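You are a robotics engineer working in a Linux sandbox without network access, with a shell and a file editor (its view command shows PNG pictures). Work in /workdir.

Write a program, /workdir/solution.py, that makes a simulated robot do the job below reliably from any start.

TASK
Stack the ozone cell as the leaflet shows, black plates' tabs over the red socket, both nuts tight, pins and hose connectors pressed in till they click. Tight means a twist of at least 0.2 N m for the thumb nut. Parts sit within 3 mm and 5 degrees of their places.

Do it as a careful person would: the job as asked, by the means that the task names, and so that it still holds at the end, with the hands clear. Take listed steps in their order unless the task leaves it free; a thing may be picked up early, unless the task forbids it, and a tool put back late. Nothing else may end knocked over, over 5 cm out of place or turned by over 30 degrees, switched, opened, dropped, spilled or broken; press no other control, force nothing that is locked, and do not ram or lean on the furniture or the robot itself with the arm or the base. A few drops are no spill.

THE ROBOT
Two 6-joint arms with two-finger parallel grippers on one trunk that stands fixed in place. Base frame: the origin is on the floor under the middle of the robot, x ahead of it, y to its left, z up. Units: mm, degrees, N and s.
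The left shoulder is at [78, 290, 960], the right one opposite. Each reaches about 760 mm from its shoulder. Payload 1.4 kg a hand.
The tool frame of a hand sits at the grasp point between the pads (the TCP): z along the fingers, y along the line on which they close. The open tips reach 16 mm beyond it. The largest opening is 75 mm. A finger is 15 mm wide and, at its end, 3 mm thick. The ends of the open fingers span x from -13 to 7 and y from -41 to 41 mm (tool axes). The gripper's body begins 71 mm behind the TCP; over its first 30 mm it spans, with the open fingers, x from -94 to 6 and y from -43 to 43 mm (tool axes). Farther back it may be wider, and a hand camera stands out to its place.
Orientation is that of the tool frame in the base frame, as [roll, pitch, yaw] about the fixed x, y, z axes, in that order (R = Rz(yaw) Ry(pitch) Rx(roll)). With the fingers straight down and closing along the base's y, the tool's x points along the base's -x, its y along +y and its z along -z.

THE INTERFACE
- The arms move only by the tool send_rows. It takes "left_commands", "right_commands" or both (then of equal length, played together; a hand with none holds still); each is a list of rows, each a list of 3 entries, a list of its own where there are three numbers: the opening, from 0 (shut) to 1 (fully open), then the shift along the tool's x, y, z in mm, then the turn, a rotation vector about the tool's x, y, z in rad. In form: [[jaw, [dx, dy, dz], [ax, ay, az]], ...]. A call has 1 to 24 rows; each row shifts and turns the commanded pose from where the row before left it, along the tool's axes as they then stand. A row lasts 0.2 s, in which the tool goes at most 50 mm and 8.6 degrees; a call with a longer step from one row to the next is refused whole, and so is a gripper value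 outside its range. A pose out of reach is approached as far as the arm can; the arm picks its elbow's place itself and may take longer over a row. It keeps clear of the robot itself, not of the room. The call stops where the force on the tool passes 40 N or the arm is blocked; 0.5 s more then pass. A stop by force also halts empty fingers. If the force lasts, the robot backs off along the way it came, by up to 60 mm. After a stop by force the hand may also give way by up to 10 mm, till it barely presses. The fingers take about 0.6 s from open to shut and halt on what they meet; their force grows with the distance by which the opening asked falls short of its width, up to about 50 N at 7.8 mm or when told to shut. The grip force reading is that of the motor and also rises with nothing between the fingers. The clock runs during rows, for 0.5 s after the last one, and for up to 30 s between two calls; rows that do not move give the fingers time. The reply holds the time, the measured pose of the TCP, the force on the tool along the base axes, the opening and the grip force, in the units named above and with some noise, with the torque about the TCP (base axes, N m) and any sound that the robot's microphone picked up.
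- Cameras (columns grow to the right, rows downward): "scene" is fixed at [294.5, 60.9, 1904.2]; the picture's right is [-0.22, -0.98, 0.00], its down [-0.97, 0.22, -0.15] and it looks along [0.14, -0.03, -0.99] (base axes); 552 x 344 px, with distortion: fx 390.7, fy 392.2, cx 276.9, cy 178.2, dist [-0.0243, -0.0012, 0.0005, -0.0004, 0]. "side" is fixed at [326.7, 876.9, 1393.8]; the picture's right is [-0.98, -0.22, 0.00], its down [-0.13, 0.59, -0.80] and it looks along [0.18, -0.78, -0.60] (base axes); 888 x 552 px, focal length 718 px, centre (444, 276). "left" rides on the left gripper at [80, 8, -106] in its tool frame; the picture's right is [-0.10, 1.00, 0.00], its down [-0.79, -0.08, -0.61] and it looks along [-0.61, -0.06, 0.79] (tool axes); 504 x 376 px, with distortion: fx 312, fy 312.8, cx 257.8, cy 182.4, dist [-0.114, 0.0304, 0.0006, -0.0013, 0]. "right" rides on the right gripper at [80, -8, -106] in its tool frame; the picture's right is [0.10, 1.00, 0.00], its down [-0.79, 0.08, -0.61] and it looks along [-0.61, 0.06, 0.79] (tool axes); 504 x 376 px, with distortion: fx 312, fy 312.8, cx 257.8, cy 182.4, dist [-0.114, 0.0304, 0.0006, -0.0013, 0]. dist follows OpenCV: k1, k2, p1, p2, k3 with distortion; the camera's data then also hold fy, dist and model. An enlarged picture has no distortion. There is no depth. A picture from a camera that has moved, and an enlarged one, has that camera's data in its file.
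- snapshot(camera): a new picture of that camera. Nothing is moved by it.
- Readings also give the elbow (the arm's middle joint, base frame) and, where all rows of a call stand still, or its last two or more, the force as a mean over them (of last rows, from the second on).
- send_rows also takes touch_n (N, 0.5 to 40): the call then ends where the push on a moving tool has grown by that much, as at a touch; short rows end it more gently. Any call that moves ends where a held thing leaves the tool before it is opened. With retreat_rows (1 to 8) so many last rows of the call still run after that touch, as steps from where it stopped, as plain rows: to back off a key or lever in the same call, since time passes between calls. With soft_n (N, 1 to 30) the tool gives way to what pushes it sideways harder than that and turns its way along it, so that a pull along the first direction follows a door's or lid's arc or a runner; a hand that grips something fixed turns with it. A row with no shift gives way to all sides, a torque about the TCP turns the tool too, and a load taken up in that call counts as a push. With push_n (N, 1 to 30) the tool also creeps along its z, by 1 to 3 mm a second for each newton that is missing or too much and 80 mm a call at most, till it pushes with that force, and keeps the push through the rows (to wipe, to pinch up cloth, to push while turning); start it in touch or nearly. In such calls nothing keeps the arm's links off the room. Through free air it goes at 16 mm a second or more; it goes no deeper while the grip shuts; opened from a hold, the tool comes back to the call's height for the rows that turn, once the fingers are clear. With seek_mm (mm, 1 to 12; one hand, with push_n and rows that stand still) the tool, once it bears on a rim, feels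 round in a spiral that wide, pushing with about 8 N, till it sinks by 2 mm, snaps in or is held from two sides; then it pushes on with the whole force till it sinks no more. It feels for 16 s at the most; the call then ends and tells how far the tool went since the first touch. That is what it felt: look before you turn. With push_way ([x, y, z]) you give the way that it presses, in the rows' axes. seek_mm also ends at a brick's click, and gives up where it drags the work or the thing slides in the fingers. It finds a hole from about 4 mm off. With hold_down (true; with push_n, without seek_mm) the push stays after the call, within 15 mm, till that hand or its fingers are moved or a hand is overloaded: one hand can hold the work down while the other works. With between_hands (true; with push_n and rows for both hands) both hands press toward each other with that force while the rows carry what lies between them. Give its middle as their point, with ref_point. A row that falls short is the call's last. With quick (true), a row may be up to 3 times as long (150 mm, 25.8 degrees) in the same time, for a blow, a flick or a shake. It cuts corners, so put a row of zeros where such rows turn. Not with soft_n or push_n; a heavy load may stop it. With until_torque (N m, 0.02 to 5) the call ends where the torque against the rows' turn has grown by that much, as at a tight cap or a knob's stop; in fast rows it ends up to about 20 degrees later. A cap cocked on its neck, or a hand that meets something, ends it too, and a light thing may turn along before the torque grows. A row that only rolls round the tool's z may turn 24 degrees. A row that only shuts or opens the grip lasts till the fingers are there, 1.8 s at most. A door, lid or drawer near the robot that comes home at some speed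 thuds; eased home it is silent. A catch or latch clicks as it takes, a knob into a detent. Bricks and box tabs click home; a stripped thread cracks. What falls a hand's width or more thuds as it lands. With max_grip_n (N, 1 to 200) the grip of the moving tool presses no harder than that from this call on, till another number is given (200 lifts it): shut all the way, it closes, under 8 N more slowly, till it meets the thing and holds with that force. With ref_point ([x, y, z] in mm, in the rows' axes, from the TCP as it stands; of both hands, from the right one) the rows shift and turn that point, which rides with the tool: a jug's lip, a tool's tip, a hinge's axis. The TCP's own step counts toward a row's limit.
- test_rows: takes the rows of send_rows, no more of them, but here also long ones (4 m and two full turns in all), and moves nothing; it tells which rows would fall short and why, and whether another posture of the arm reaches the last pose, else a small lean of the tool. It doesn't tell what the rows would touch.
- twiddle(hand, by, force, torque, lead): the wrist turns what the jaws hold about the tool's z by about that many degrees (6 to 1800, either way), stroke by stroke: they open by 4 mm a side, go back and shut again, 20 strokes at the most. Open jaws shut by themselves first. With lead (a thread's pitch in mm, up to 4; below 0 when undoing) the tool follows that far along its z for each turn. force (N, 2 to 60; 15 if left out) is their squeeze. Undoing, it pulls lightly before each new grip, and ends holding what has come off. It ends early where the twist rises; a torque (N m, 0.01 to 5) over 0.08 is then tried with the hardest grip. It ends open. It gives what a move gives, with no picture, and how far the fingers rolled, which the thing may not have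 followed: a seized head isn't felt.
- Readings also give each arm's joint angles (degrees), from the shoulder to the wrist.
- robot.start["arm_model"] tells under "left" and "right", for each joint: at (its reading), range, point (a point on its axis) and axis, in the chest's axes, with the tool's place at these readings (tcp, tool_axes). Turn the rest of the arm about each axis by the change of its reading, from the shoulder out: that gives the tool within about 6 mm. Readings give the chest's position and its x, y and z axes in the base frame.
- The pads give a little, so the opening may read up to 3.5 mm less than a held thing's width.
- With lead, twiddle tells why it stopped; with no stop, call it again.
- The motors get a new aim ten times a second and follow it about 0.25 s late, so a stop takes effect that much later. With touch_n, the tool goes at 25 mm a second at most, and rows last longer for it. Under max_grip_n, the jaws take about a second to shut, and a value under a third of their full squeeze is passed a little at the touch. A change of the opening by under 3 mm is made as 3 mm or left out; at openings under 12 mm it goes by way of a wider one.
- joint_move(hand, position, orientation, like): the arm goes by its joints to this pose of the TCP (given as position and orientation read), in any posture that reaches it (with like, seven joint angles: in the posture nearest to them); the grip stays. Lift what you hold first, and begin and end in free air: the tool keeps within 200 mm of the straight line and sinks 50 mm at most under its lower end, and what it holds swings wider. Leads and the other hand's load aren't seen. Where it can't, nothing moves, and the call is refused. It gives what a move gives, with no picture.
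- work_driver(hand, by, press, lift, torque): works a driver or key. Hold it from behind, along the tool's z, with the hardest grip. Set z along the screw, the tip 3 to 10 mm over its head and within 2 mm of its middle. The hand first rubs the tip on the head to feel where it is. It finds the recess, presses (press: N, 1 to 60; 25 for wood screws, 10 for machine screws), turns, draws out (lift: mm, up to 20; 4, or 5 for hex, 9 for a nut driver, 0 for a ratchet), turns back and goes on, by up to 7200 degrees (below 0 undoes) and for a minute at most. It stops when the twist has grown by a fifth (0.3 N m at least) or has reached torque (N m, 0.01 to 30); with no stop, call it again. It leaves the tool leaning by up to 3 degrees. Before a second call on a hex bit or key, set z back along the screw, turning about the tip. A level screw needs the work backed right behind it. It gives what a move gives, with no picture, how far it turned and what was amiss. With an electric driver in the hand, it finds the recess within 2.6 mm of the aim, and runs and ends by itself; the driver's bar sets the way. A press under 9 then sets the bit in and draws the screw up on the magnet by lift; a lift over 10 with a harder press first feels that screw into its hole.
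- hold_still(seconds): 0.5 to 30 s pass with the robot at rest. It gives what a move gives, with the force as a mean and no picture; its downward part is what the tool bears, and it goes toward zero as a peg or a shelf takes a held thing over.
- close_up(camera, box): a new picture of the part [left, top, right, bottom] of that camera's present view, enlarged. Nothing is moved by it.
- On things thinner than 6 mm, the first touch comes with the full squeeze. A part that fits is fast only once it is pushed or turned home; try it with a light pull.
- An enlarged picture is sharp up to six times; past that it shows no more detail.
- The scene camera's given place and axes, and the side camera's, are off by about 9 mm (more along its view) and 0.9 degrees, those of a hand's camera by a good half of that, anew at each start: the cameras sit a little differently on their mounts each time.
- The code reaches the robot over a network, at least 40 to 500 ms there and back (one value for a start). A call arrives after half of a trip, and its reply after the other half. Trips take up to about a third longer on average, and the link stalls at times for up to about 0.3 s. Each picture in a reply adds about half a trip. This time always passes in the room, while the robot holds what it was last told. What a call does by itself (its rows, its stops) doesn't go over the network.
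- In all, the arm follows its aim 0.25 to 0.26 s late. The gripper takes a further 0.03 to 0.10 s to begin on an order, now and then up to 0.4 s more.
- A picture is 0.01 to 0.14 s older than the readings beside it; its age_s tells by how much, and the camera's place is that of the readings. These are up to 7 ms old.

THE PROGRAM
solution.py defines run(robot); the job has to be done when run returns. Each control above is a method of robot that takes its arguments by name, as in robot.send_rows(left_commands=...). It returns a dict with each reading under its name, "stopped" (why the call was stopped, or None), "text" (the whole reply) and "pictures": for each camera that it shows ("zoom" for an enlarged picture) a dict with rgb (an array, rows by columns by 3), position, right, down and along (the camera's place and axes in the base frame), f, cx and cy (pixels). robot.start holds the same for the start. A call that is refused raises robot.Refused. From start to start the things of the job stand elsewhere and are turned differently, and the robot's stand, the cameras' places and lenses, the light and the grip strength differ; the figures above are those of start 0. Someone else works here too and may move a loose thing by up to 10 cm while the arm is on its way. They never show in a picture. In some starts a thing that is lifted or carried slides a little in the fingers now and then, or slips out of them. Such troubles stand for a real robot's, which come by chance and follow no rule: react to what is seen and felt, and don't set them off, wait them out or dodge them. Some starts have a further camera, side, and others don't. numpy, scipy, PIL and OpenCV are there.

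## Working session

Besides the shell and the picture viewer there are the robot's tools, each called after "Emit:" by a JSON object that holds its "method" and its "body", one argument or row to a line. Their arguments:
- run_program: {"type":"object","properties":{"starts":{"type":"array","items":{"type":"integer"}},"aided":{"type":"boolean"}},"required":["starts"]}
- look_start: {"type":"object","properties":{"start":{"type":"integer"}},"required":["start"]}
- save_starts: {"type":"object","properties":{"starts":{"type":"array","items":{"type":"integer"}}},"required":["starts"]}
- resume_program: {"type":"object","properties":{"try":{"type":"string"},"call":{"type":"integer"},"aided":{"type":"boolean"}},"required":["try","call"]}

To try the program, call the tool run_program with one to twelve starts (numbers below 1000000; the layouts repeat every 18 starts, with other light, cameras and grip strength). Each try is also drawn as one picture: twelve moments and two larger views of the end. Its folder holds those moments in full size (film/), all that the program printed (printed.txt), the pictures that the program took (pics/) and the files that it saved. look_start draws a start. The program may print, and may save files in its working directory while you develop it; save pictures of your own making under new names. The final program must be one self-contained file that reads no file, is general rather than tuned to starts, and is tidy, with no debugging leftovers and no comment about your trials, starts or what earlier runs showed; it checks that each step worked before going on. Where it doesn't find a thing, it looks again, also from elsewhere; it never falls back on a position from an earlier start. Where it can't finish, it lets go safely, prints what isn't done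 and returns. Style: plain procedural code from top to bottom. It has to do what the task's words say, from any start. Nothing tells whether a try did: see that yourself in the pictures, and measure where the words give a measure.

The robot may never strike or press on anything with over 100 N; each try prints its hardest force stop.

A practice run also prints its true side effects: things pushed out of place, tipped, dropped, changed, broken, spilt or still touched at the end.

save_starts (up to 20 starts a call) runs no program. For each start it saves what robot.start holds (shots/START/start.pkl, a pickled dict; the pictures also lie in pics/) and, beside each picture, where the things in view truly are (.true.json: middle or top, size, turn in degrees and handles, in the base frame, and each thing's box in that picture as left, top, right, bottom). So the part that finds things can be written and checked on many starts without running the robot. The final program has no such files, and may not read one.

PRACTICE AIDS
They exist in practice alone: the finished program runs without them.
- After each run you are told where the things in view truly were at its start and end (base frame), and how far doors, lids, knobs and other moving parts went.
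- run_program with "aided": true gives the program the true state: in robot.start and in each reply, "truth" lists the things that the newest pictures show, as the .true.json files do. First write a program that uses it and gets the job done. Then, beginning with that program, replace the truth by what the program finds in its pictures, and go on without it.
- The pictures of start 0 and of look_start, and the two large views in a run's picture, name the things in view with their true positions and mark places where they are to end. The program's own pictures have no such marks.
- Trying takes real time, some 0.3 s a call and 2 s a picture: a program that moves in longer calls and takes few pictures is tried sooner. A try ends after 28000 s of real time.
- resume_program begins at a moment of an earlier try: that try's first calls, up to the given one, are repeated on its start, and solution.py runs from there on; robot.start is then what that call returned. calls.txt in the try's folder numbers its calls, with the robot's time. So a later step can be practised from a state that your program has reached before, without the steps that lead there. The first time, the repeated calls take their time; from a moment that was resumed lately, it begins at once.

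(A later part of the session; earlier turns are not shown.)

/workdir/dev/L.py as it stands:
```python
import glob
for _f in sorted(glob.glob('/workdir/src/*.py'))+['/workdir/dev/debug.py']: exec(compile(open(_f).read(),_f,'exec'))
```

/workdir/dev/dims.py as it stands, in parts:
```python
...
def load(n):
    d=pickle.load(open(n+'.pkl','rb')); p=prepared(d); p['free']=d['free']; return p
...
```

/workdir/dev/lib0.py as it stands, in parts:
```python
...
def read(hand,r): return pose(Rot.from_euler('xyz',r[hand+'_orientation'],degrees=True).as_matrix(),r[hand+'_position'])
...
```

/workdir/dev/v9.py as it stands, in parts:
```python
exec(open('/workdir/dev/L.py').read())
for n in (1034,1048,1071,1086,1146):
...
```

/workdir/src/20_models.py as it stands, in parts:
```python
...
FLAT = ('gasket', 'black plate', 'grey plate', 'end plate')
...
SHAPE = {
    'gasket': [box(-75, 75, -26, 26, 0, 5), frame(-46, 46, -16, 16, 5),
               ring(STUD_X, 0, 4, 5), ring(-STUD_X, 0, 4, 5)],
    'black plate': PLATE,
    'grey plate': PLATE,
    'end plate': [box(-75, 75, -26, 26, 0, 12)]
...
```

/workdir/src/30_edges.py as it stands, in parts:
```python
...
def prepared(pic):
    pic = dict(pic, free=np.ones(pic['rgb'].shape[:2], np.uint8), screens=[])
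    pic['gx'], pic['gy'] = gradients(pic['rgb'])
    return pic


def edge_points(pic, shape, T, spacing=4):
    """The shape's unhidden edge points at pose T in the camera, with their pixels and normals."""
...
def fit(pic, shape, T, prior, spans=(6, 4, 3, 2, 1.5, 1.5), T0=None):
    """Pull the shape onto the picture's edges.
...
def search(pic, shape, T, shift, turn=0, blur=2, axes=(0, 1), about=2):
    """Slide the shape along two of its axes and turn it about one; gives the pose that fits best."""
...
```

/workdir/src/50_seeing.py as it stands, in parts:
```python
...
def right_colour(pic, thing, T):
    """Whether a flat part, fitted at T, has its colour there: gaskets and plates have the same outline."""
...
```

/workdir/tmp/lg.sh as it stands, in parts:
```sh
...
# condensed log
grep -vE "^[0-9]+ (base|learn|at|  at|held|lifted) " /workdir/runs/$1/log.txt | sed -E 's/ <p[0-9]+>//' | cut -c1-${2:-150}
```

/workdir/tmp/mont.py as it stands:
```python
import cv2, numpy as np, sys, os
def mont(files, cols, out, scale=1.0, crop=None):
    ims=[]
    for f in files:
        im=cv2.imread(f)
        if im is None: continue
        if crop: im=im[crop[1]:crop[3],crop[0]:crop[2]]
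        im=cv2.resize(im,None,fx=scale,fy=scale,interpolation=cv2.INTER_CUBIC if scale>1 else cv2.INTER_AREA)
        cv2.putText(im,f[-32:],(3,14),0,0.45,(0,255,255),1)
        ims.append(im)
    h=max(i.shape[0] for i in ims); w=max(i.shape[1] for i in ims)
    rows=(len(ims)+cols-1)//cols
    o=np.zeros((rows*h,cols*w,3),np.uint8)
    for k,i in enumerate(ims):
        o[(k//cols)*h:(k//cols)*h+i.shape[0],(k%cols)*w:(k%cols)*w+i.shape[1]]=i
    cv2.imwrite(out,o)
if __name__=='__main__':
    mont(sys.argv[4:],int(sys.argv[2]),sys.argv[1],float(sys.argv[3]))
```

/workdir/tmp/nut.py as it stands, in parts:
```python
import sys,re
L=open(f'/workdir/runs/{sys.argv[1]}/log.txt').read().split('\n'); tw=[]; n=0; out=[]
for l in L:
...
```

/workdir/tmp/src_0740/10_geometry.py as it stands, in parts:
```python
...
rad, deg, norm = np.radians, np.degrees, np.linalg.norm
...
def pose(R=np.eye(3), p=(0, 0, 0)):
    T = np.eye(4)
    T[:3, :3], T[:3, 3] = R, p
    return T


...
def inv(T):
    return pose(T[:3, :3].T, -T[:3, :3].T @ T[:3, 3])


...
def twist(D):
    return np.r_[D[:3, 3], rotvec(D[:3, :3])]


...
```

Emit:
{"method": "run_program", "body": {
  "starts": [18,19,21,23,24,25,27,30,31,33]
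}}

```text
start 18: the program ran to its end; ended at 1320 s after 506 calls; force stops 0; side effects: none; picture: runs/040_start18/film.png
truly, at the start (base frame, mm): cell gasket middle [444.0, 368.0, 759.0], turned -89.0 degrees; anode plate middle [610.0, 387.0, 758.0], turned -89.0 degrees; cell gasket middle [527.0, 369.0, 759.0], turned -89.0 degrees; cathode plate middle [693.0, 388.0, 758.0], turned -89.0 degrees; cell gasket middle [400.0, -180.0, 759.0], turned -90.0 degrees; anode plate middle [649.0, -163.0, 758.0], turned -90.0 degrees; cell gasket middle [483.0, -180.0, 759.0], turned -90.0 degrees; cathode plate middle [566.0, -163.0, 758.0], turned -90.0 degrees; cell gasket middle [717.0, 22.0, 759.0], turned -90.0 degrees; end plate middle [667.0, 190.0, 749.0], turned 94.0 degrees; spacer bush middle [481.0, -63.0, 745.0], turned 43.0 degrees; spacer bush middle [380.0, 376.0, 745.0], turned -109.0 degrees; thumb nut middle [440.0, -18.0, 748.0], turned 90.0 degrees; hose connector middle [364.0, -434.0, 748.0], turned -147.0 degrees; red terminal pin middle [471.0, -353.0, 787.0], turned -158.0 degrees; thumb nut middle [413.0, 33.0, 748.0], turned 88.0 degrees
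truly, at the end (base frame, mm): cell gasket middle [550.0, 91.0, 784.0], turned 89.0 degrees; anode plate middle [550.0, 108.0, 774.0], turned -90.0 degrees; cell gasket middle [550.0, 90.0, 770.0], turned 90.0 degrees; cathode plate middle [551.0, 72.0, 795.0], turned 90.0 degrees; cell gasket middle [551.0, 90.0, 791.0], turned -90.0 degrees; anode plate middle [550.0, 108.0, 788.0], turned -90.0 degrees; cell gasket middle [551.0, 89.0, 777.0], turned -90.0 degrees; cathode plate middle [550.0, 74.0, 781.0], turned 90.0 degrees; cell gasket middle [704.0, 26.0, 759.0], turned -88.0 degrees; end plate middle [387.0, 139.0, 749.0], turned 90.0 degrees; spacer bush middle [481.0, -63.0, 745.0], turned 43.0 degrees; spacer bush middle [380.0, 376.0, 745.0], turned -109.0 degrees; thumb nut middle [440.0, -18.0, 748.0], turned 90.0 degrees; hose connector middle [364.0, -434.0, 748.0], turned -147.0 degrees; red terminal pin middle [471.0, -353.0, 787.0], turned -158.0 degrees; thumb nut middle [413.0, 33.0, 748.0], turned 88.0 degrees
Trying again: the gasket is not where it was
Trying again: the grey plate is not where it was
Trying again: the grey plate is not where it was
Trying again: the fingers do not get down beside the gasket
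Trying again: the fingers do not get down beside the gasket
Trying again: the fingers do not get down beside the gasket
Trying again: the fingers do not get down beside the gasket
Trying again: the fingers do not get down beside the gasket
Trying again: the fingers do not get down beside the gasket
Stopped: too many mishaps in a row. Not done: gasket, end plate, bush, bush, nut, nut, red pin, black pin, connector, connector

start 19: the program ran to its end; ended at 404 s after 162 calls; force stops 0; side effects: none; picture: runs/040_start19/film.png
truly, at the start (base frame, mm): cell gasket middle [73.0, 570.0, 759.0], turned -43.0 degrees; anode plate middle [175.0, 702.0, 758.0], turned -43.0 degrees; cell gasket middle [130.0, 631.0, 759.0], turned -43.0 degrees; cathode plate middle [232.0, 763.0, 758.0], turned -43.0 degrees; cell gasket middle [469.0, 103.0, 759.0], turned -45.0 degrees; anode plate middle [632.0, 292.0, 758.0], turned -45.0 degrees; cell gasket middle [527.0, 162.0, 759.0], turned -45.0 degrees; cathode plate middle [574.0, 233.0, 758.0], turned -45.0 degrees; cell gasket middle [507.0, 428.0, 759.0], turned -49.0 degrees; end plate middle [380.0, 576.0, 749.0], turned -32.0 degrees; spacer bush middle [401.0, 212.0, 745.0], turned -82.0 degrees; spacer bush middle [196.0, 487.0, 745.0], turned 144.0 degrees; thumb nut middle [225.0, 369.0, 748.0], turned -77.0 degrees; hose connector middle [641.0, 230.0, 756.0], turned 124.0 degrees; red terminal pin middle [687.0, 117.0, 787.0], turned -134.0 degrees; thumb nut middle [282.0, 339.0, 748.0], turned -20.0 degrees
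truly, at the end (base frame, mm): cell gasket middle [73.0, 570.0, 759.0], turned -43.0 degrees; anode plate middle [175.0, 702.0, 758.0], turned -43.0 degrees; cell gasket middle [130.0, 631.0, 759.0], turned -43.0 degrees; cathode plate middle [232.0, 763.0, 758.0], turned -43.0 degrees; cell gasket middle [469.0, 103.0, 759.0], turned -45.0 degrees; anode plate middle [632.0, 292.0, 758.0], turned -45.0 degrees; cell gasket middle [527.0, 162.0, 759.0], turned -45.0 degrees; cathode plate middle [574.0, 233.0, 758.0], turned -45.0 degrees; cell gasket middle [507.0, 428.0, 759.0], turned -49.0 degrees; end plate middle [380.0, 576.0, 749.0], turned -32.0 degrees; spacer bush middle [401.0, 212.0, 745.0], turned -82.0 degrees; spacer bush middle [196.0, 487.0, 745.0], turned 144.0 degrees; thumb nut middle [225.0, 369.0, 748.0], turned -77.0 degrees; hose connector middle [641.0, 230.0, 756.0], turned 124.0 degrees; red terminal pin middle [687.0, 117.0, 787.0], turned -134.0 degrees; thumb nut middle [282.0, 339.0, 748.0], turned -20.0 degrees
Trying again: the right camera does not find the parts
Trying again: the right camera does not find the parts
Trying again: the right camera does not find the parts
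Trying again: the right camera does not find the parts
Trying again: the right camera does not find the parts
Trying again: the right camera does not find the parts
Stopped: too many mishaps in a row. Not done: gasket, black plate, gasket, grey plate, gasket, black plate, gasket, grey plate, gasket, end plate, bush, bush, nut, nut, red pin, black pin, connector, connector

start 21: the program ran to its end; ended at 3148 s after 1054 calls; force stops 0; side effects: none; picture: runs/040_start21/film.png
truly, at the start (base frame, mm): cell gasket middle [423.0, 344.0, 759.0], turned -83.0 degrees; anode plate middle [586.0, 381.0, 758.0], turned -83.0 degrees; cell gasket middle [506.0, 354.0, 759.0], turned -83.0 degrees; cathode plate middle [668.0, 391.0, 758.0], turned -83.0 degrees; cell gasket middle [360.0, -225.0, 759.0], turned -93.0 degrees; anode plate middle [609.0, -222.0, 758.0], turned -93.0 degrees; cell gasket middle [442.0, -230.0, 759.0], turned -93.0 degrees; cathode plate middle [526.0, -217.0, 758.0], turned -93.0 degrees; cell gasket middle [649.0, -41.0, 759.0], turned -84.0 degrees; end plate middle [646.0, 152.0, 749.0], turned -101.0 degrees; spacer bush middle [311.0, -60.0, 745.0], turned -103.0 degrees; spacer bush middle [528.0, 245.0, 745.0], turned -51.0 degrees; thumb nut middle [408.0, 181.0, 748.0], turned 127.0 degrees; hose connector middle [514.0, -432.0, 748.0], turned 176.0 degrees; red terminal pin middle [500.0, -375.0, 787.0], turned 180.0 degrees; thumb nut middle [305.0, 55.0, 748.0], turned -125.0 degrees
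truly, at the end (base frame, mm): cell gasket middle [499.0, 40.0, 784.0], turned 90.0 degrees; anode plate middle [500.0, 57.0, 774.0], turned -90.0 degrees; cell gasket middle [501.0, 39.0, 770.0], turned 90.0 degrees; cathode plate middle [500.0, 22.0, 794.0], turned 90.0 degrees; cell gasket middle [499.0, 40.0, 791.0], turned -90.0 degrees; anode plate middle [500.0, 58.0, 787.0], turned -90.0 degrees; cell gasket middle [500.0, 40.0, 777.0], turned -90.0 degrees; cathode plate middle [500.0, 24.0, 780.0], turned 90.0 degrees; cell gasket middle [499.0, 40.0, 798.0], turned -90.0 degrees; end plate middle [500.0, 40.0, 809.0], turned -90.0 degrees; spacer bush middle [500.0, 102.0, 817.0], turned 179.0 degrees; spacer bush middle [499.0, -22.0, 817.0], turned -67.0 degrees; thumb nut middle [500.0, 102.0, 830.0], turned -104.0 degrees; hose connector middle [500.0, 20.0, 827.0], turned 165.0 degrees; red terminal pin middle [500.0, 138.0, 795.0], turned 14.0 degrees; thumb nut middle [500.0, -22.0, 830.0], turned 132.0 degrees
Trying again: the pin does not find its socket
solution.py:1056: RuntimeWarning: divide by zero encountered in log
  if np.median(np.abs(np.log(sample(image, cells_of(apply(T, rim))[None])[0] / body))) > 0.08:

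start 23: the program ran to its end; ended at 2490 s after 1011 calls; force stops 0; side effects: none; picture: runs/040_start23/film.png
truly, at the start (base frame, mm): cell gasket middle [437.0, 288.0, 759.0], turned -81.0 degrees; anode plate middle [599.0, 329.0, 758.0], turned -81.0 degrees; cell gasket middle [519.0, 300.0, 759.0], turned -81.0 degrees; cathode plate middle [681.0, 341.0, 758.0], turned -81.0 degrees; cell gasket middle [404.0, -304.0, 759.0], turned -90.0 degrees; anode plate middle [653.0, -286.0, 758.0], turned -90.0 degrees; cell gasket middle [487.0, -304.0, 759.0], turned -90.0 degrees; cathode plate middle [570.0, -286.0, 758.0], turned -90.0 degrees; cell gasket middle [665.0, -90.0, 759.0], turned -90.0 degrees; end plate middle [675.0, 77.0, 749.0], turned -93.0 degrees; spacer bush middle [558.0, 169.0, 745.0], turned -117.0 degrees; spacer bush middle [422.0, 58.0, 745.0], turned 164.0 degrees; thumb nut middle [401.0, -6.0, 748.0], turned 7.0 degrees; hose connector middle [722.0, -352.0, 748.0], turned 55.0 degrees; red terminal pin middle [515.0, -458.0, 787.0], turned -158.0 degrees; thumb nut middle [373.0, 87.0, 748.0], turned -16.0 degrees
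truly, at the end (base frame, mm): cell gasket middle [551.0, -10.0, 791.0], turned -90.0 degrees; anode plate middle [551.0, 7.0, 773.0], turned -90.0 degrees; cell gasket middle [551.0, -11.0, 770.0], turned -90.0 degrees; cathode plate middle [549.0, -26.0, 794.0], turned 90.0 degrees; cell gasket middle [550.0, -10.0, 784.0], turned 90.0 degrees; anode plate middle [551.0, 7.0, 787.0], turned -90.0 degrees; cell gasket middle [550.0, -9.0, 777.0], turned -90.0 degrees; cathode plate middle [550.0, -27.0, 780.0], turned 90.0 degrees; cell gasket middle [549.0, -10.0, 798.0], turned 90.0 degrees; end plate middle [549.0, -10.0, 809.0], turned -90.0 degrees; spacer bush middle [549.0, 52.0, 817.0], turned -163.0 degrees; spacer bush middle [550.0, -72.0, 817.0], turned 148.0 degrees; thumb nut middle [550.0, 52.0, 830.0], turned -71.0 degrees; hose connector middle [549.0, -30.0, 828.0], turned -164.0 degrees; red terminal pin middle [550.0, 88.0, 795.0], turned -154.0 degrees; thumb nut middle [550.0, -72.0, 830.0], turned -64.0 degrees
Trying again: the grey plate is not where it was
Trying again: the connector has not clicked
Trying again: the connector is not where it was

start 24: the program ran to its end; ended at 2224 s after 880 calls; force stops 0; side effects: none; picture: runs/040_start24/film.png
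truly, at the start (base frame, mm): cell gasket middle [362.0, 343.0, 759.0], turned -84.0 degrees; anode plate middle [525.0, 378.0, 758.0], turned -84.0 degrees; cell gasket middle [444.0, 352.0, 759.0], turned -84.0 degrees; cathode plate middle [608.0, 387.0, 758.0], turned -84.0 degrees; cell gasket middle [412.0, -215.0, 759.0], turned -101.0 degrees; anode plate middle [660.0, -245.0, 758.0], turned -101.0 degrees; cell gasket middle [494.0, -231.0, 759.0], turned -101.0 degrees; cathode plate middle [578.0, -229.0, 758.0], turned -101.0 degrees; cell gasket middle [632.0, -29.0, 759.0], turned -95.0 degrees; end plate middle [623.0, 142.0, 749.0], turned -84.0 degrees; spacer bush middle [365.0, 169.0, 745.0], turned 177.0 degrees; spacer bush middle [442.0, -108.0, 745.0], turned 106.0 degrees; thumb nut middle [379.0, -49.0, 748.0], turned 164.0 degrees; hose connector middle [701.0, -331.0, 748.0], turned -51.0 degrees; red terminal pin middle [533.0, -397.0, 787.0], turned 172.0 degrees; thumb nut middle [372.0, 4.0, 748.0], turned 96.0 degrees
truly, at the end (base frame, mm): cell gasket middle [501.0, 39.0, 784.0], turned 90.0 degrees; anode plate middle [501.0, 57.0, 774.0], turned -90.0 degrees; cell gasket middle [501.0, 39.0, 770.0], turned 90.0 degrees; cathode plate middle [500.0, 22.0, 794.0], turned 90.0 degrees; cell gasket middle [499.0, 40.0, 791.0], turned -90.0 degrees; anode plate middle [501.0, 58.0, 787.0], turned -90.0 degrees; cell gasket middle [500.0, 40.0, 777.0], turned -90.0 degrees; cathode plate middle [499.0, 23.0, 780.0], turned 90.0 degrees; cell gasket middle [500.0, 39.0, 798.0], turned -90.0 degrees; end plate middle [499.0, 40.0, 809.0], turned -90.0 degrees; spacer bush middle [500.0, 102.0, 817.0], turned 11.0 degrees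; spacer bush middle [499.0, -22.0, 817.0], turned 90.0 degrees; thumb nut middle [500.0, 102.0, 830.0], turned -31.0 degrees; hose connector middle [499.0, 20.0, 828.0], turned -132.0 degrees; red terminal pin middle [500.0, 138.0, 795.0], turned -169.0 degrees; thumb nut middle [500.0, -22.0, 830.0], turned -42.0 degrees

start 25: the program ran to its end; ended at 2709 s after 996 calls; force stops 0; side effects: none; picture: runs/040_start25/film.png
truly, at the start (base frame, mm): cell gasket middle [346.0, 364.0, 759.0], turned -97.0 degrees; anode plate middle [513.0, 361.0, 758.0], turned -97.0 degrees; cell gasket middle [428.0, 354.0, 759.0], turned -97.0 degrees; cathode plate middle [595.0, 351.0, 758.0], turned -97.0 degrees; cell gasket middle [356.0, -249.0, 759.0], turned -90.0 degrees; anode plate middle [604.0, -231.0, 758.0], turned -90.0 degrees; cell gasket middle [439.0, -249.0, 759.0], turned -90.0 degrees; cathode plate middle [521.0, -232.0, 758.0], turned -90.0 degrees; cell gasket middle [611.0, -44.0, 759.0], turned -81.0 degrees; end plate middle [626.0, 128.0, 749.0], turned -77.0 degrees; spacer bush middle [397.0, 165.0, 745.0], turned 16.0 degrees; spacer bush middle [403.0, 85.0, 745.0], turned 28.0 degrees; thumb nut middle [397.0, -6.0, 748.0], turned -176.0 degrees; hose connector middle [644.0, -184.0, 748.0], turned 117.0 degrees; red terminal pin middle [519.0, -415.0, 787.0], turned 166.0 degrees; thumb nut middle [334.0, 15.0, 748.0], turned 30.0 degrees
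truly, at the end (base frame, mm): cell gasket middle [499.0, 41.0, 784.0], turned 90.0 degrees; anode plate middle [499.0, 58.0, 773.0], turned -90.0 degrees; cell gasket middle [499.0, 41.0, 770.0], turned 90.0 degrees; cathode plate middle [500.0, 24.0, 794.0], turned 90.0 degrees; cell gasket middle [500.0, 40.0, 791.0], turned -90.0 degrees; anode plate middle [499.0, 56.0, 787.0], turned -90.0 degrees; cell gasket middle [499.0, 39.0, 777.0], turned -90.0 degrees; cathode plate middle [499.0, 22.0, 780.0], turned 90.0 degrees; cell gasket middle [500.0, 41.0, 798.0], turned -90.0 degrees; end plate middle [500.0, 41.0, 809.0], turned -90.0 degrees; spacer bush middle [500.0, 101.0, 817.0], turned 92.0 degrees; spacer bush middle [500.0, -22.0, 817.0], turned 74.0 degrees; thumb nut middle [500.0, -22.0, 830.0], turned 143.0 degrees; hose connector middle [338.0, -98.0, 748.0], turned 60.0 degrees; red terminal pin middle [500.0, 138.0, 795.0], turned -107.0 degrees; thumb nut middle [500.0, 102.0, 830.0], turned -144.0 degrees
Trying again: the fingers do not get down beside the black plate
Trying again: the end plate is not where it was
Trying again: the nut is not where it was
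Trying again: the fingers missed the connector
Trying again: the fingers do not get down beside the connector
Trying again: the fingers do not get down beside the connector
Trying again: the connector is not where it was
Trying again: no connector can be reached
Trying again: no connector can be reached
Stopped: too many mishaps in a row. Not done: connector

start 27: the program ran to its end; ended at 970 s after 384 calls; force stops 0; side effects: none; picture: runs/040_start27/film.png
truly, at the start (base frame, mm): cell gasket middle [356.0, 327.0, 759.0], turned -94.0 degrees; anode plate middle [523.0, 332.0, 758.0], turned -94.0 degrees; cell gasket middle [439.0, 321.0, 759.0], turned -94.0 degrees; cathode plate middle [606.0, 326.0, 758.0], turned -94.0 degrees; cell gasket middle [383.0, -248.0, 759.0], turned -91.0 degrees; anode plate middle [632.0, -234.0, 758.0], turned -91.0 degrees; cell gasket middle [466.0, -249.0, 759.0], turned -91.0 degrees; cathode plate middle [549.0, -233.0, 758.0], turned -91.0 degrees; cell gasket middle [650.0, -49.0, 759.0], turned -95.0 degrees; end plate middle [614.0, 126.0, 749.0], turned -90.0 degrees; spacer bush middle [408.0, -93.0, 745.0], turned 67.0 degrees; spacer bush middle [411.0, 146.0, 745.0], turned 102.0 degrees; thumb nut middle [336.0, 136.0, 748.0], turned -175.0 degrees; hose connector middle [383.0, -454.0, 748.0], turned 147.0 degrees; red terminal pin middle [494.0, -399.0, 787.0], turned -176.0 degrees; thumb nut middle [376.0, 50.0, 748.0], turned 90.0 degrees
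truly, at the end (base frame, mm): cell gasket middle [499.0, 40.0, 784.0], turned 90.0 degrees; anode plate middle [500.0, 58.0, 774.0], turned -90.0 degrees; cell gasket middle [500.0, 40.0, 770.0], turned 90.0 degrees; cathode plate middle [501.0, 24.0, 795.0], turned 90.0 degrees; cell gasket middle [500.0, 41.0, 791.0], turned -91.0 degrees; anode plate middle [499.0, 57.0, 788.0], turned -90.0 degrees; cell gasket middle [499.0, 39.0, 777.0], turned -90.0 degrees; cathode plate middle [499.0, 23.0, 781.0], turned 90.0 degrees; cell gasket middle [501.0, 40.0, 798.0], turned -90.0 degrees; end plate middle [617.0, 128.0, 749.0], turned -61.0 degrees; spacer bush middle [408.0, -93.0, 745.0], turned 67.0 degrees; spacer bush middle [411.0, 146.0, 745.0], turned 102.0 degrees; thumb nut middle [336.0, 136.0, 748.0], turned -175.0 degrees; hose connector middle [383.0, -454.0, 748.0], turned 147.0 degrees; red terminal pin middle [494.0, -399.0, 787.0], turned -176.0 degrees; thumb nut middle [376.0, 50.0, 748.0], turned 90.0 degrees
Trying again: no end plate can be reached
Trying again: no end plate can be reached
Trying again: no end plate can be reached
Trying again: no end plate can be reached
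Trying again: no end plate can be reached
Trying again: no end plate can be reached
Stopped: too many mishaps in a row. Not done: end plate, bush, bush, nut, nut, red pin, black pin, connector, connector

start 30: the program ran to its end; ended at 1844 s after 745 calls; force stops 0; side effects: none; picture: runs/040_start30/film.png
truly, at the start (base frame, mm): cell gasket middle [369.0, 422.0, 759.0], turned -93.0 degrees; anode plate middle [535.0, 431.0, 758.0], turned -93.0 degrees; cell gasket middle [452.0, 418.0, 759.0], turned -93.0 degrees; cathode plate middle [618.0, 426.0, 758.0], turned -93.0 degrees; cell gasket middle [404.0, -167.0, 759.0], turned -101.0 degrees; anode plate middle [652.0, -197.0, 758.0], turned -101.0 degrees; cell gasket middle [486.0, -183.0, 759.0], turned -101.0 degrees; cathode plate middle [570.0, -182.0, 758.0], turned -101.0 degrees; cell gasket middle [606.0, 23.0, 759.0], turned -95.0 degrees; end plate middle [669.0, 191.0, 749.0], turned -91.0 degrees; spacer bush middle [387.0, 160.0, 745.0], turned 160.0 degrees; spacer bush middle [343.0, 207.0, 745.0], turned -124.0 degrees; thumb nut middle [382.0, 85.0, 748.0], turned -52.0 degrees; hose connector middle [356.0, -334.0, 748.0], turned 103.0 degrees; red terminal pin middle [492.0, -328.0, 787.0], turned 179.0 degrees; thumb nut middle [317.0, -60.0, 748.0], turned -169.0 degrees
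truly, at the end (base frame, mm): cell gasket middle [501.0, 89.0, 784.0], turned 90.0 degrees; anode plate middle [500.0, 107.0, 774.0], turned -90.0 degrees; cell gasket middle [501.0, 89.0, 770.0], turned 90.0 degrees; cathode plate middle [500.0, 72.0, 794.0], turned 90.0 degrees; cell gasket middle [500.0, 89.0, 791.0], turned -90.0 degrees; anode plate middle [500.0, 107.0, 787.0], turned -90.0 degrees; cell gasket middle [500.0, 90.0, 777.0], turned -90.0 degrees; cathode plate middle [500.0, 74.0, 780.0], turned 90.0 degrees; cell gasket middle [499.0, 91.0, 798.0], turned -90.0 degrees; end plate middle [499.0, 91.0, 809.0], turned -91.0 degrees; spacer bush middle [499.0, 28.0, 817.0], turned -51.0 degrees; spacer bush middle [499.0, 152.0, 817.0], turned -95.0 degrees; thumb nut middle [500.0, 28.0, 830.0], turned -163.0 degrees; hose connector middle [356.0, -334.0, 748.0], turned 103.0 degrees; red terminal pin middle [492.0, -328.0, 787.0], turned 179.0 degrees; thumb nut middle [500.0, 152.0, 830.0], turned -132.0 degrees
Trying again: no red pin can be reached
Trying again: no red pin can be reached
Trying again: no red pin can be reached
Trying again: no red pin can be reached
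Trying again: no red pin can be reached
Trying again: no red pin can be reached
Stopped: too many mishaps in a row. Not done: red pin, black pin, connector, connector

start 31: the program ran to its end; ended at 1969 s after 742 calls; force stops 0; side effects: none; picture: runs/040_start31/film.png
truly, at the start (base frame, mm): cell gasket middle [342.0, 422.0, 759.0], turned -87.0 degrees; anode plate middle [507.0, 448.0, 758.0], turned -87.0 degrees; cell gasket middle [425.0, 427.0, 759.0], turned -87.0 degrees; cathode plate middle [590.0, 452.0, 758.0], turned -87.0 degrees; cell gasket middle [361.0, -117.0, 759.0], turned -94.0 degrees; anode plate middle [611.0, -117.0, 758.0], turned -94.0 degrees; cell gasket middle [444.0, -123.0, 759.0], turned -94.0 degrees; cathode plate middle [528.0, -112.0, 758.0], turned -94.0 degrees; cell gasket middle [613.0, 60.0, 759.0], turned -87.0 degrees; end plate middle [653.0, 227.0, 749.0], turned -90.0 degrees; spacer bush middle [485.0, 316.0, 745.0], turned 99.0 degrees; spacer bush middle [447.0, 318.0, 745.0], turned -123.0 degrees; thumb nut middle [382.0, 58.0, 748.0], turned 173.0 degrees; hose connector middle [576.0, -92.0, 764.0], turned -107.0 degrees; red terminal pin middle [521.0, -275.0, 787.0], turned -180.0 degrees; thumb nut middle [682.0, -24.0, 748.0], turned 95.0 degrees
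truly, at the end (base frame, mm): cell gasket middle [499.0, 141.0, 784.0], turned 90.0 degrees; anode plate middle [500.0, 157.0, 787.0], turned -90.0 degrees; cell gasket middle [501.0, 140.0, 770.0], turned 90.0 degrees; cathode plate middle [500.0, 123.0, 781.0], turned 90.0 degrees; cell gasket middle [501.0, 140.0, 791.0], turned -90.0 degrees; anode plate middle [500.0, 157.0, 774.0], turned -90.0 degrees; cell gasket middle [500.0, 141.0, 777.0], turned -90.0 degrees; cathode plate middle [499.0, 123.0, 795.0], turned 90.0 degrees; cell gasket middle [500.0, 140.0, 798.0], turned -90.0 degrees; end plate middle [500.0, 140.0, 809.0], turned 90.0 degrees; spacer bush middle [499.0, 78.0, 818.0], turned -125.0 degrees; spacer bush middle [499.0, 202.0, 817.0], turned 66.0 degrees; thumb nut middle [500.0, 202.0, 830.0], turned 62.0 degrees; hose connector middle [577.0, -100.0, 753.0], turned -115.0 degrees; red terminal pin middle [521.0, -275.0, 787.0], turned -180.0 degrees; thumb nut middle [664.0, 7.0, 751.0], turned 112.0 degrees
Trying again: the black plate sticks on the studs
Trying again: the nut does not go into its place
Trying again: the nut is not where it was
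Trying again: the nut is not where it was
Trying again: the nut is not where it was
Trying again: the nut is not where it was
Trying again: the nut is not where it was
Stopped: too many mishaps in a row. Not done: nut, red pin, black pin, connector, connector

start 33: the program ran to its end; ended at 2425 s after 962 calls; force stops 0; side effects: none; picture: runs/040_start33/film.png
truly, at the start (base frame, mm): cell gasket middle [413.0, 400.0, 759.0], turned -75.0 degrees; anode plate middle [569.0, 459.0, 758.0], turned -75.0 degrees; cell gasket middle [493.0, 421.0, 759.0], turned -75.0 degrees; cathode plate middle [650.0, 480.0, 758.0], turned -75.0 degrees; cell gasket middle [372.0, -138.0, 759.0], turned -92.0 degrees; anode plate middle [622.0, -130.0, 758.0], turned -92.0 degrees; cell gasket middle [455.0, -141.0, 759.0], turned -92.0 degrees; cathode plate middle [539.0, -127.0, 758.0], turned -92.0 degrees; cell gasket middle [621.0, 59.0, 759.0], turned -90.0 degrees; end plate middle [612.0, 227.0, 749.0], turned -91.0 degrees; spacer bush middle [356.0, 55.0, 745.0], turned -16.0 degrees; spacer bush middle [374.0, 150.0, 745.0], turned 149.0 degrees; thumb nut middle [403.0, 65.0, 748.0], turned 53.0 degrees; hose connector middle [577.0, -147.0, 763.0], turned -72.0 degrees; red terminal pin middle [594.0, -282.0, 787.0], turned -165.0 degrees; thumb nut middle [417.0, 128.0, 748.0], turned -49.0 degrees
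truly, at the end (base frame, mm): cell gasket middle [500.0, 140.0, 777.0], turned 90.0 degrees; anode plate middle [501.0, 158.0, 774.0], turned -90.0 degrees; cell gasket middle [500.0, 140.0, 770.0], turned 90.0 degrees; cathode plate middle [501.0, 122.0, 794.0], turned 90.0 degrees; cell gasket middle [500.0, 139.0, 784.0], turned -90.0 degrees; anode plate middle [500.0, 156.0, 787.0], turned -90.0 degrees; cell gasket middle [501.0, 140.0, 791.0], turned -90.0 degrees; cathode plate middle [500.0, 123.0, 780.0], turned 90.0 degrees; cell gasket middle [500.0, 139.0, 798.0], turned -90.0 degrees; end plate middle [500.0, 140.0, 809.0], turned -90.0 degrees; spacer bush middle [499.0, 202.0, 817.0], turned -2.0 degrees; spacer bush middle [500.0, 78.0, 817.0], turned 75.0 degrees; thumb nut middle [500.0, 202.0, 830.0], turned 79.0 degrees; hose connector middle [500.0, 160.0, 827.0], turned -124.0 degrees; red terminal pin middle [500.0, 238.0, 795.0], turned 149.0 degrees; thumb nut middle [500.0, 78.0, 830.0], turned 22.0 degrees
Trying again: the nut is not where it was
solution.py:1056: RuntimeWarning: divide by zero encountered in log
  if np.median(np.abs(np.log(sample(image, cells_of(apply(T, rim))[None])[0] / body))) > 0.08:
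Trying again: the fingers do not get down beside the black pin
Trying again: the fingers do not get down beside the black pin
Trying again: the fingers do not get down beside the black pin
```

```bash
cd /workdir; grep -E "^[0-9]+ (move|TROUBLE|look|down|drag|inspect)" runs/040_start18/log.txt | sed -E 's/ <p[0-9]+>//' | cut -c1-130 | awk 'NR<=12 || NR>=26' | head -64; grep learn runs/040_start19/log.txt | head -9 | cut -c1-100
```

```text
36 move 0 end plate [666.1 191. 740.1] l[w58 40/0>40/0 d0]@388,135,740
42 look end plate (0.91 472 1.81) [666. 190.7 740.2]
47 down 0.85 [-0.2 1.1 0.8] (-2.30 0.30 3.20)
57 move 0 gasket [526.9 371.7 757. ] l[w10 35/0>35/0 d5]
60 look gasket (0.97 267 2.00) [526.3 372. 757. ]
64 down -3.54 [-0.9 0.7 -3.5] (0.30 -0.10 0.30)
80 move 1 black plate [610.9 371.6 757. ] l-drag83(l34,o66)
83 look black plate (0.84 275 2.44) [610.8 371.3 757. ]
86 drag 18.2 [3.5 0.1 3.4] (2.80 -1.20 -0.20)
87 drag 36.4 [7.7 0.1 6.5] (3.50 0.40 0.00)
88 drag 54.6 [7.6 0. 8.1] (3.70 -0.30 0.70)
89 drag 72.8 [7. 0.7 7.5] (3.80 0.80 1.90)
166 down 0.41 [-0.3 0.8 0.4] (-0.50 -0.80 -0.20)
176 move 3 grey plate [478.2 -180.8 757. ] l[w52 45/0>45/0 d7]
182 look grey plate (0.59 391 3.54) [476.8 -182.8 757.1]
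184 down 0.67 [-0.4 -0.1 0.7] (0.70 -0.80 0.60)
199 move 4 gasket [442. 369.6 757. ] l[w10 30/0>30/0 d5]
203 look gasket (0.95 266 2.80) [441.9 369.6 757. ]
207 down -1.39 [0. -0.2 -1.4] (-0.60 0.10 0.10)
229 move 5 black plate [648.3 -182.2 757. ] r-drag166(l39,o66)
235 look black plate (0.85 287 1.79) [648.3 -182.1 757. ]
239 drag 21.8 [5.5 0.3 2.4] (3.00 0.20 0.00)
240 drag 43.5 [5.2 0.1 6.2] (3.30 -0.20 0.20)
241 drag 65.3 [7.8 1.1 7.9] (3.30 -0.10 2.50)
242 drag 87.0 [8.4 1.1 7.7] (2.40 0.60 2.10)
243 drag 108.8 [7.4 1.6 7.2] (2.40 0.50 1.80)
244 drag 130.5 [9.8 2.7 7.1] (2.90 0.50 2.50)
245 drag 152.3 [10.7 3.5 7. ] (2.60 0.00 1.30)
246 drag 174.0 [11.2 3.2 6.6] (3.10 0.20 2.30)
248 move 5 black plate [482.3 -181.6 757. ] l[w52 40/5>40/5 d11]
254 look black plate (0.84 324 9.23) [495.3 -178.5 756.9]
258 down 0.25 [0.6 -2.4 0.2] (3.10 -2.70 1.50)
279 move 6 gasket [398.1 -182.5 757. ] l[w10 35/0>35/0 d5]
282 look gasket (0.98 287 4.93) [395.8 -181.6 757. ]
286 down -0.11 [0.1 -0.3 -0.1] (-0.90 0.00 1.10)
301 move 7 grey plate [692.4 372. 757. ] l-drag166(l49,o66)
304 look grey plate (0.86 204 1.23) [692.4 372.1 756.9]
307 drag 21.8 [4.3 -0.4 6.1] (3.90 1.20 -0.60)
308 drag 43.5 [6.5 -0.3 10.1] (2.70 -0.10 -0.30)
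309 drag 65.2 [5.3 1.6 9.3] (2.70 0.20 0.80)
310 drag 87.0 [5.5 2.1 9.4] (1.90 0.90 1.90)
311 drag 108.8 [-2. -0.9 -4.2] (2.70 0.00 0.10)
312 drag 130.5 [-2.2 0.3 -3.8] (1.90 0.30 -0.90)
313 drag 152.2 [-3.5 -0.6 -4.1] (0.60 -0.30 -0.10)
314 drag 174.0 [-3.6 0.1 -3.8] (1.60 0.20 0.50)
316 move 7 grey plate [526.5 369.3 756.9] l[w52 -30/0>-30/0 d5]
319 look grey plate (0.12 353 2.33) [526.5 369.3 756.9]
319 TROUBLE the grey plate is not where it was
335 inspect grey plate (0.34 0.63 0.64 0.62 0.57 0.59 0.64 0.57 0.58 0.66 0.58 0.39) [675.4 373. 760.6] [0. -0. 1.]
335 move 7 grey plate [675.4 373. 760.6] l-drag125(l49,o66)
338 look grey plate (0.61 397 3.12) [674.3 373.2 759.4]
341 drag 19.0 [4.1 0. 3.7] (2.30 0.10 -1.10)
342 drag 38.0 [5.8 0.6 7.1] (3.60 0.80 -0.60)
343 drag 57.0 [5.2 0.7 7.9] (2.90 0.70 0.50)
344 drag 76.0 [6.2 1. 7.7] (3.00 0.60 1.70)
345 drag 95.0 [6.8 1.3 7.4] (2.00 -0.10 -0.50)
346 drag 114.0 [7.2 1. 7.5] (1.70 0.60 0.40)
347 drag 133.0 [8.2 1.5 7.1] (2.20 0.40 1.70)
349 move 7 grey plate [549.4 371.1 759.4] l[w52 -26/0>-25/0 d5]
352 look grey plate (0.12 316 10.4) [549.4 371.1 759.4]
352 TROUBLE the grey plate is not where it was
367 inspect grey plate (0.30 0.69 0.66 0.65 0.54 0.63 0.66 0.62 0.40 0.37 0.61 0.59) [597.7 354.6 757. ] [0. -0. 1.]
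367 move 7 grey plate [597.7 354.6 757. ] l[w52 -15/0>-15/0 d0]@484,369,756
371 look grey plate (0.71 294 1.64) [596.9 355.8 757. ]
13 learn left 5 [-0.3 -0.6 0.5 -0.4 -1.6 -1.2] <p013>
16 learn left 9 [-0.5 -0.6 0.5 -0.2 -2. -1. ] <p016>
20 learn left 14 [0.2 -0.6 0. -0.7 -2. -0.4] <p020>
23 learn left 19 [0. -0.3 0.2 -0.8 -2.2 -0.2] <p023>
29 learn right 0 [0. 0. 0. 0. 0. 0.] <p029>
32 learn right 0 [0. 0. 0. 0. 0. 0.] <p032>
34 learn right 0 [0. 0. 0. 0. 0. 0.] <p034>
37 learn right 0 [0. 0. 0. 0. 0. 0.] <p037>
54 learn right 0 [0. 0. 0. 0. 0. 0.] <p054>
```

```bash
cd /workdir && python3 tmp/mont.py tmp/v100.png 3 0.6 runs/040_start18/p304.jpg runs/040_start18/p319.jpg runs/040_start18/p335.jpg runs/040_start19/p029.jpg runs/040_start19/p032.jpg runs/040_start19/p034.jpg; grep -E "^[0-9]+ (move|TROUBLE|look|down|drag|inspect)" runs/040_start18/log.txt | sed -E 's/ <p[0-9]+>//' | cut -c1-130 | awk 'NR>=84' | head -14
```

```text
417 down 17.0 [6.1 -2.4 17. ] (-1.60 -0.20 2.30)
417 TROUBLE the fingers do not get down beside the gasket
428 move 8 gasket [716.5 20.5 756.8] l[w10 -11/-45>-11/-45 d0]@443,368,756
432 look gasket (0.86 248 0.60) [716.5 20.5 756.8]
434 down 16.4 [6.4 -1.8 16.4] (-1.80 0.40 2.80)
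434 TROUBLE the fingers do not get down beside the gasket
445 move 8 gasket [716.5 20.5 756.8] l[w10 -11/-45>-11/-45 d0]@443,368,756
449 look gasket (0.90 249 0.56) [716.5 20.5 756.8]
451 down 15.7 [7.5 -1.9 15.7] (-2.80 1.50 2.60)
451 TROUBLE the fingers do not get down beside the gasket
462 move 8 gasket [716.5 20.5 756.8] l[w10 -11/-45>-11/-45 d0]@443,368,756
466 look gasket (0.90 251 7.22) [716.5 20.5 756.8]
468 down 16.6 [6.9 -2.1 16.6] (-2.70 0.70 2.70)
468 TROUBLE the fingers do not get down beside the gasket
```

View /workdir/tmp/v100.png

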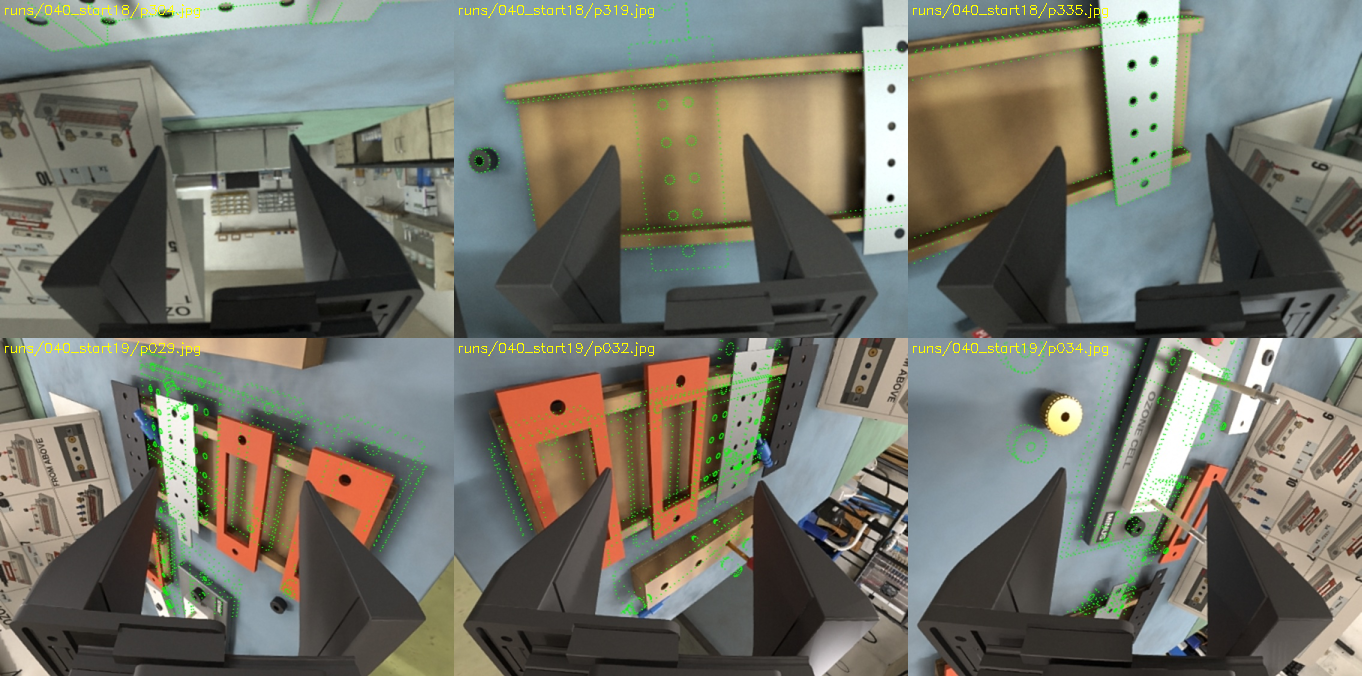

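```bash
cd /workdir && cat > dev/b1.py <<'P'
exec(open('/workdir/dev/L.py').read())
import sys
for name in sys.argv[1:]:
    d=pickle.load(open('/workdir/runs/'+name+'.pkl','rb')); pic=prepared(d); pic['free']=d['free']
    its=[(k,T) for k,T in d['things'] if k in FLAT+('base',)]
    vis=[]
    for k,T in its:
        pic['screens']=[(SHAPE[k2],T2) for k2,T2 in d['things'] if T2 is not T and norm((T2-T)[:3,3])<200]
        n=len(edge_points(pic,SHAPE[k],T)[0])
        if norm(T[:3,3])<420 and n>(60 if k in FLAT else 22): vis.append((n,k,T))
    print(name,[(n,k,int(norm(T[:3,3]))) for n,k,T in vis], d['mount'][:3,3])
    pic['screens']=[]
    lead=max(vis,key=lambda v:v[0])[2]; shape=[('part',SHAPE[k],inv(lead)@T) for n,k,T in vis]
    for aside in (-55,0,55):
        T,sc=search(pic,shape,lead@pose(p=(0,aside,0)),(60,30),12,blur=3)
        T1=T; T,share,count,_=fit(pic,shape,T,[20,20,20,.1,.1,.1],spans=(10,8,6,4,3,2))
        print('  ',aside,'%.2f'%sc,twist(inv(lead)@T1)*[1,1,1,57,57,57],twist(inv(lead)@T)*[1,1,1,57,57,57],'%.2f'%share,count,[int(right_colour(pic,{'kind':k},T@p[2])) for (n,k,_),p in zip(vis,shape) if k in FLAT])
P
python3 dev/b1.py 040_start19/p029 040_start19/p032 040_start19/p034
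```

```text
040_start19/p029 [(271, 'gasket', 255), (157, 'gasket', 226), (249, 'black plate', 367), (313, 'grey plate', 304)] [  81.    -7.4 -104. ]
   -55 0.48 [ 30.2 -67.9   0.   -0.    0.    4. ] [ 26.  -61.5   3.4   1.5  -0.5   4.6] 0.22 897 [1, 0, 1, 1]
   0 0.50 [ 41.9 -15.2   0.   -0.    0.    4. ] [ 37.1 -12.4   4.7   0.2   0.    3.3] 0.23 865 [1, 1, 1, 1]
   55 0.43 [37.1 41.5 -0.   0.  -0.   9.9] [41.  37.2 -6.4 -3.2 -0.2  8.8] 0.17 899 [0, 0, 1, 0]
040_start19/p032 [(274, 'gasket', 253), (152, 'gasket', 220), (260, 'black plate', 370), (300, 'grey plate', 306)] [  81.    -7.4 -104. ]
   -55 0.49 [ -8.7 -81.1   0.    0.    0.   -9.9] [ -9.1 -81.6   0.1  -0.1  -0.5  -9.2] 0.18 949 [1, 0, 1, 1]
   0 0.51 [ 11.5 -19.2   0.    0.    0.   -2. ] [ 14.3 -15.5   4.3   0.6   0.6  -1.9] 0.21 951 [1, 1, 1, 1]
   55 0.43 [20.3 44.9 -0.   0.  -0.   0. ] [19.  44.5 -1.8 -1.7  1.   0.6] 0.31 898 [0, 0, 1, 0]
040_start19/p034 [(618, 'base', 299), (164, 'gasket', 409), (178, 'end plate', 400)] [  81.    -7.4 -104. ]
   -55 0.56 [  4.3 -67.8   0.   -0.   -0.    6. ] [  1.8 -71.2  -2.   -1.2   0.1   6.3] 0.22 984 [0, 1]
   0 0.53 [ 11.2 -29.9   0.   -0.   -0.    6. ] [ 11.5 -31.1  -2.7   0.    0.5   6.7] 0.23 1008 [1, 1]
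   55 0.38 [16.3 25.6 -0.   0.   0.   8. ] [14.7 24.7 -1.8  0.1  0.7  8.8] 0.14 933 [0, 1]
```

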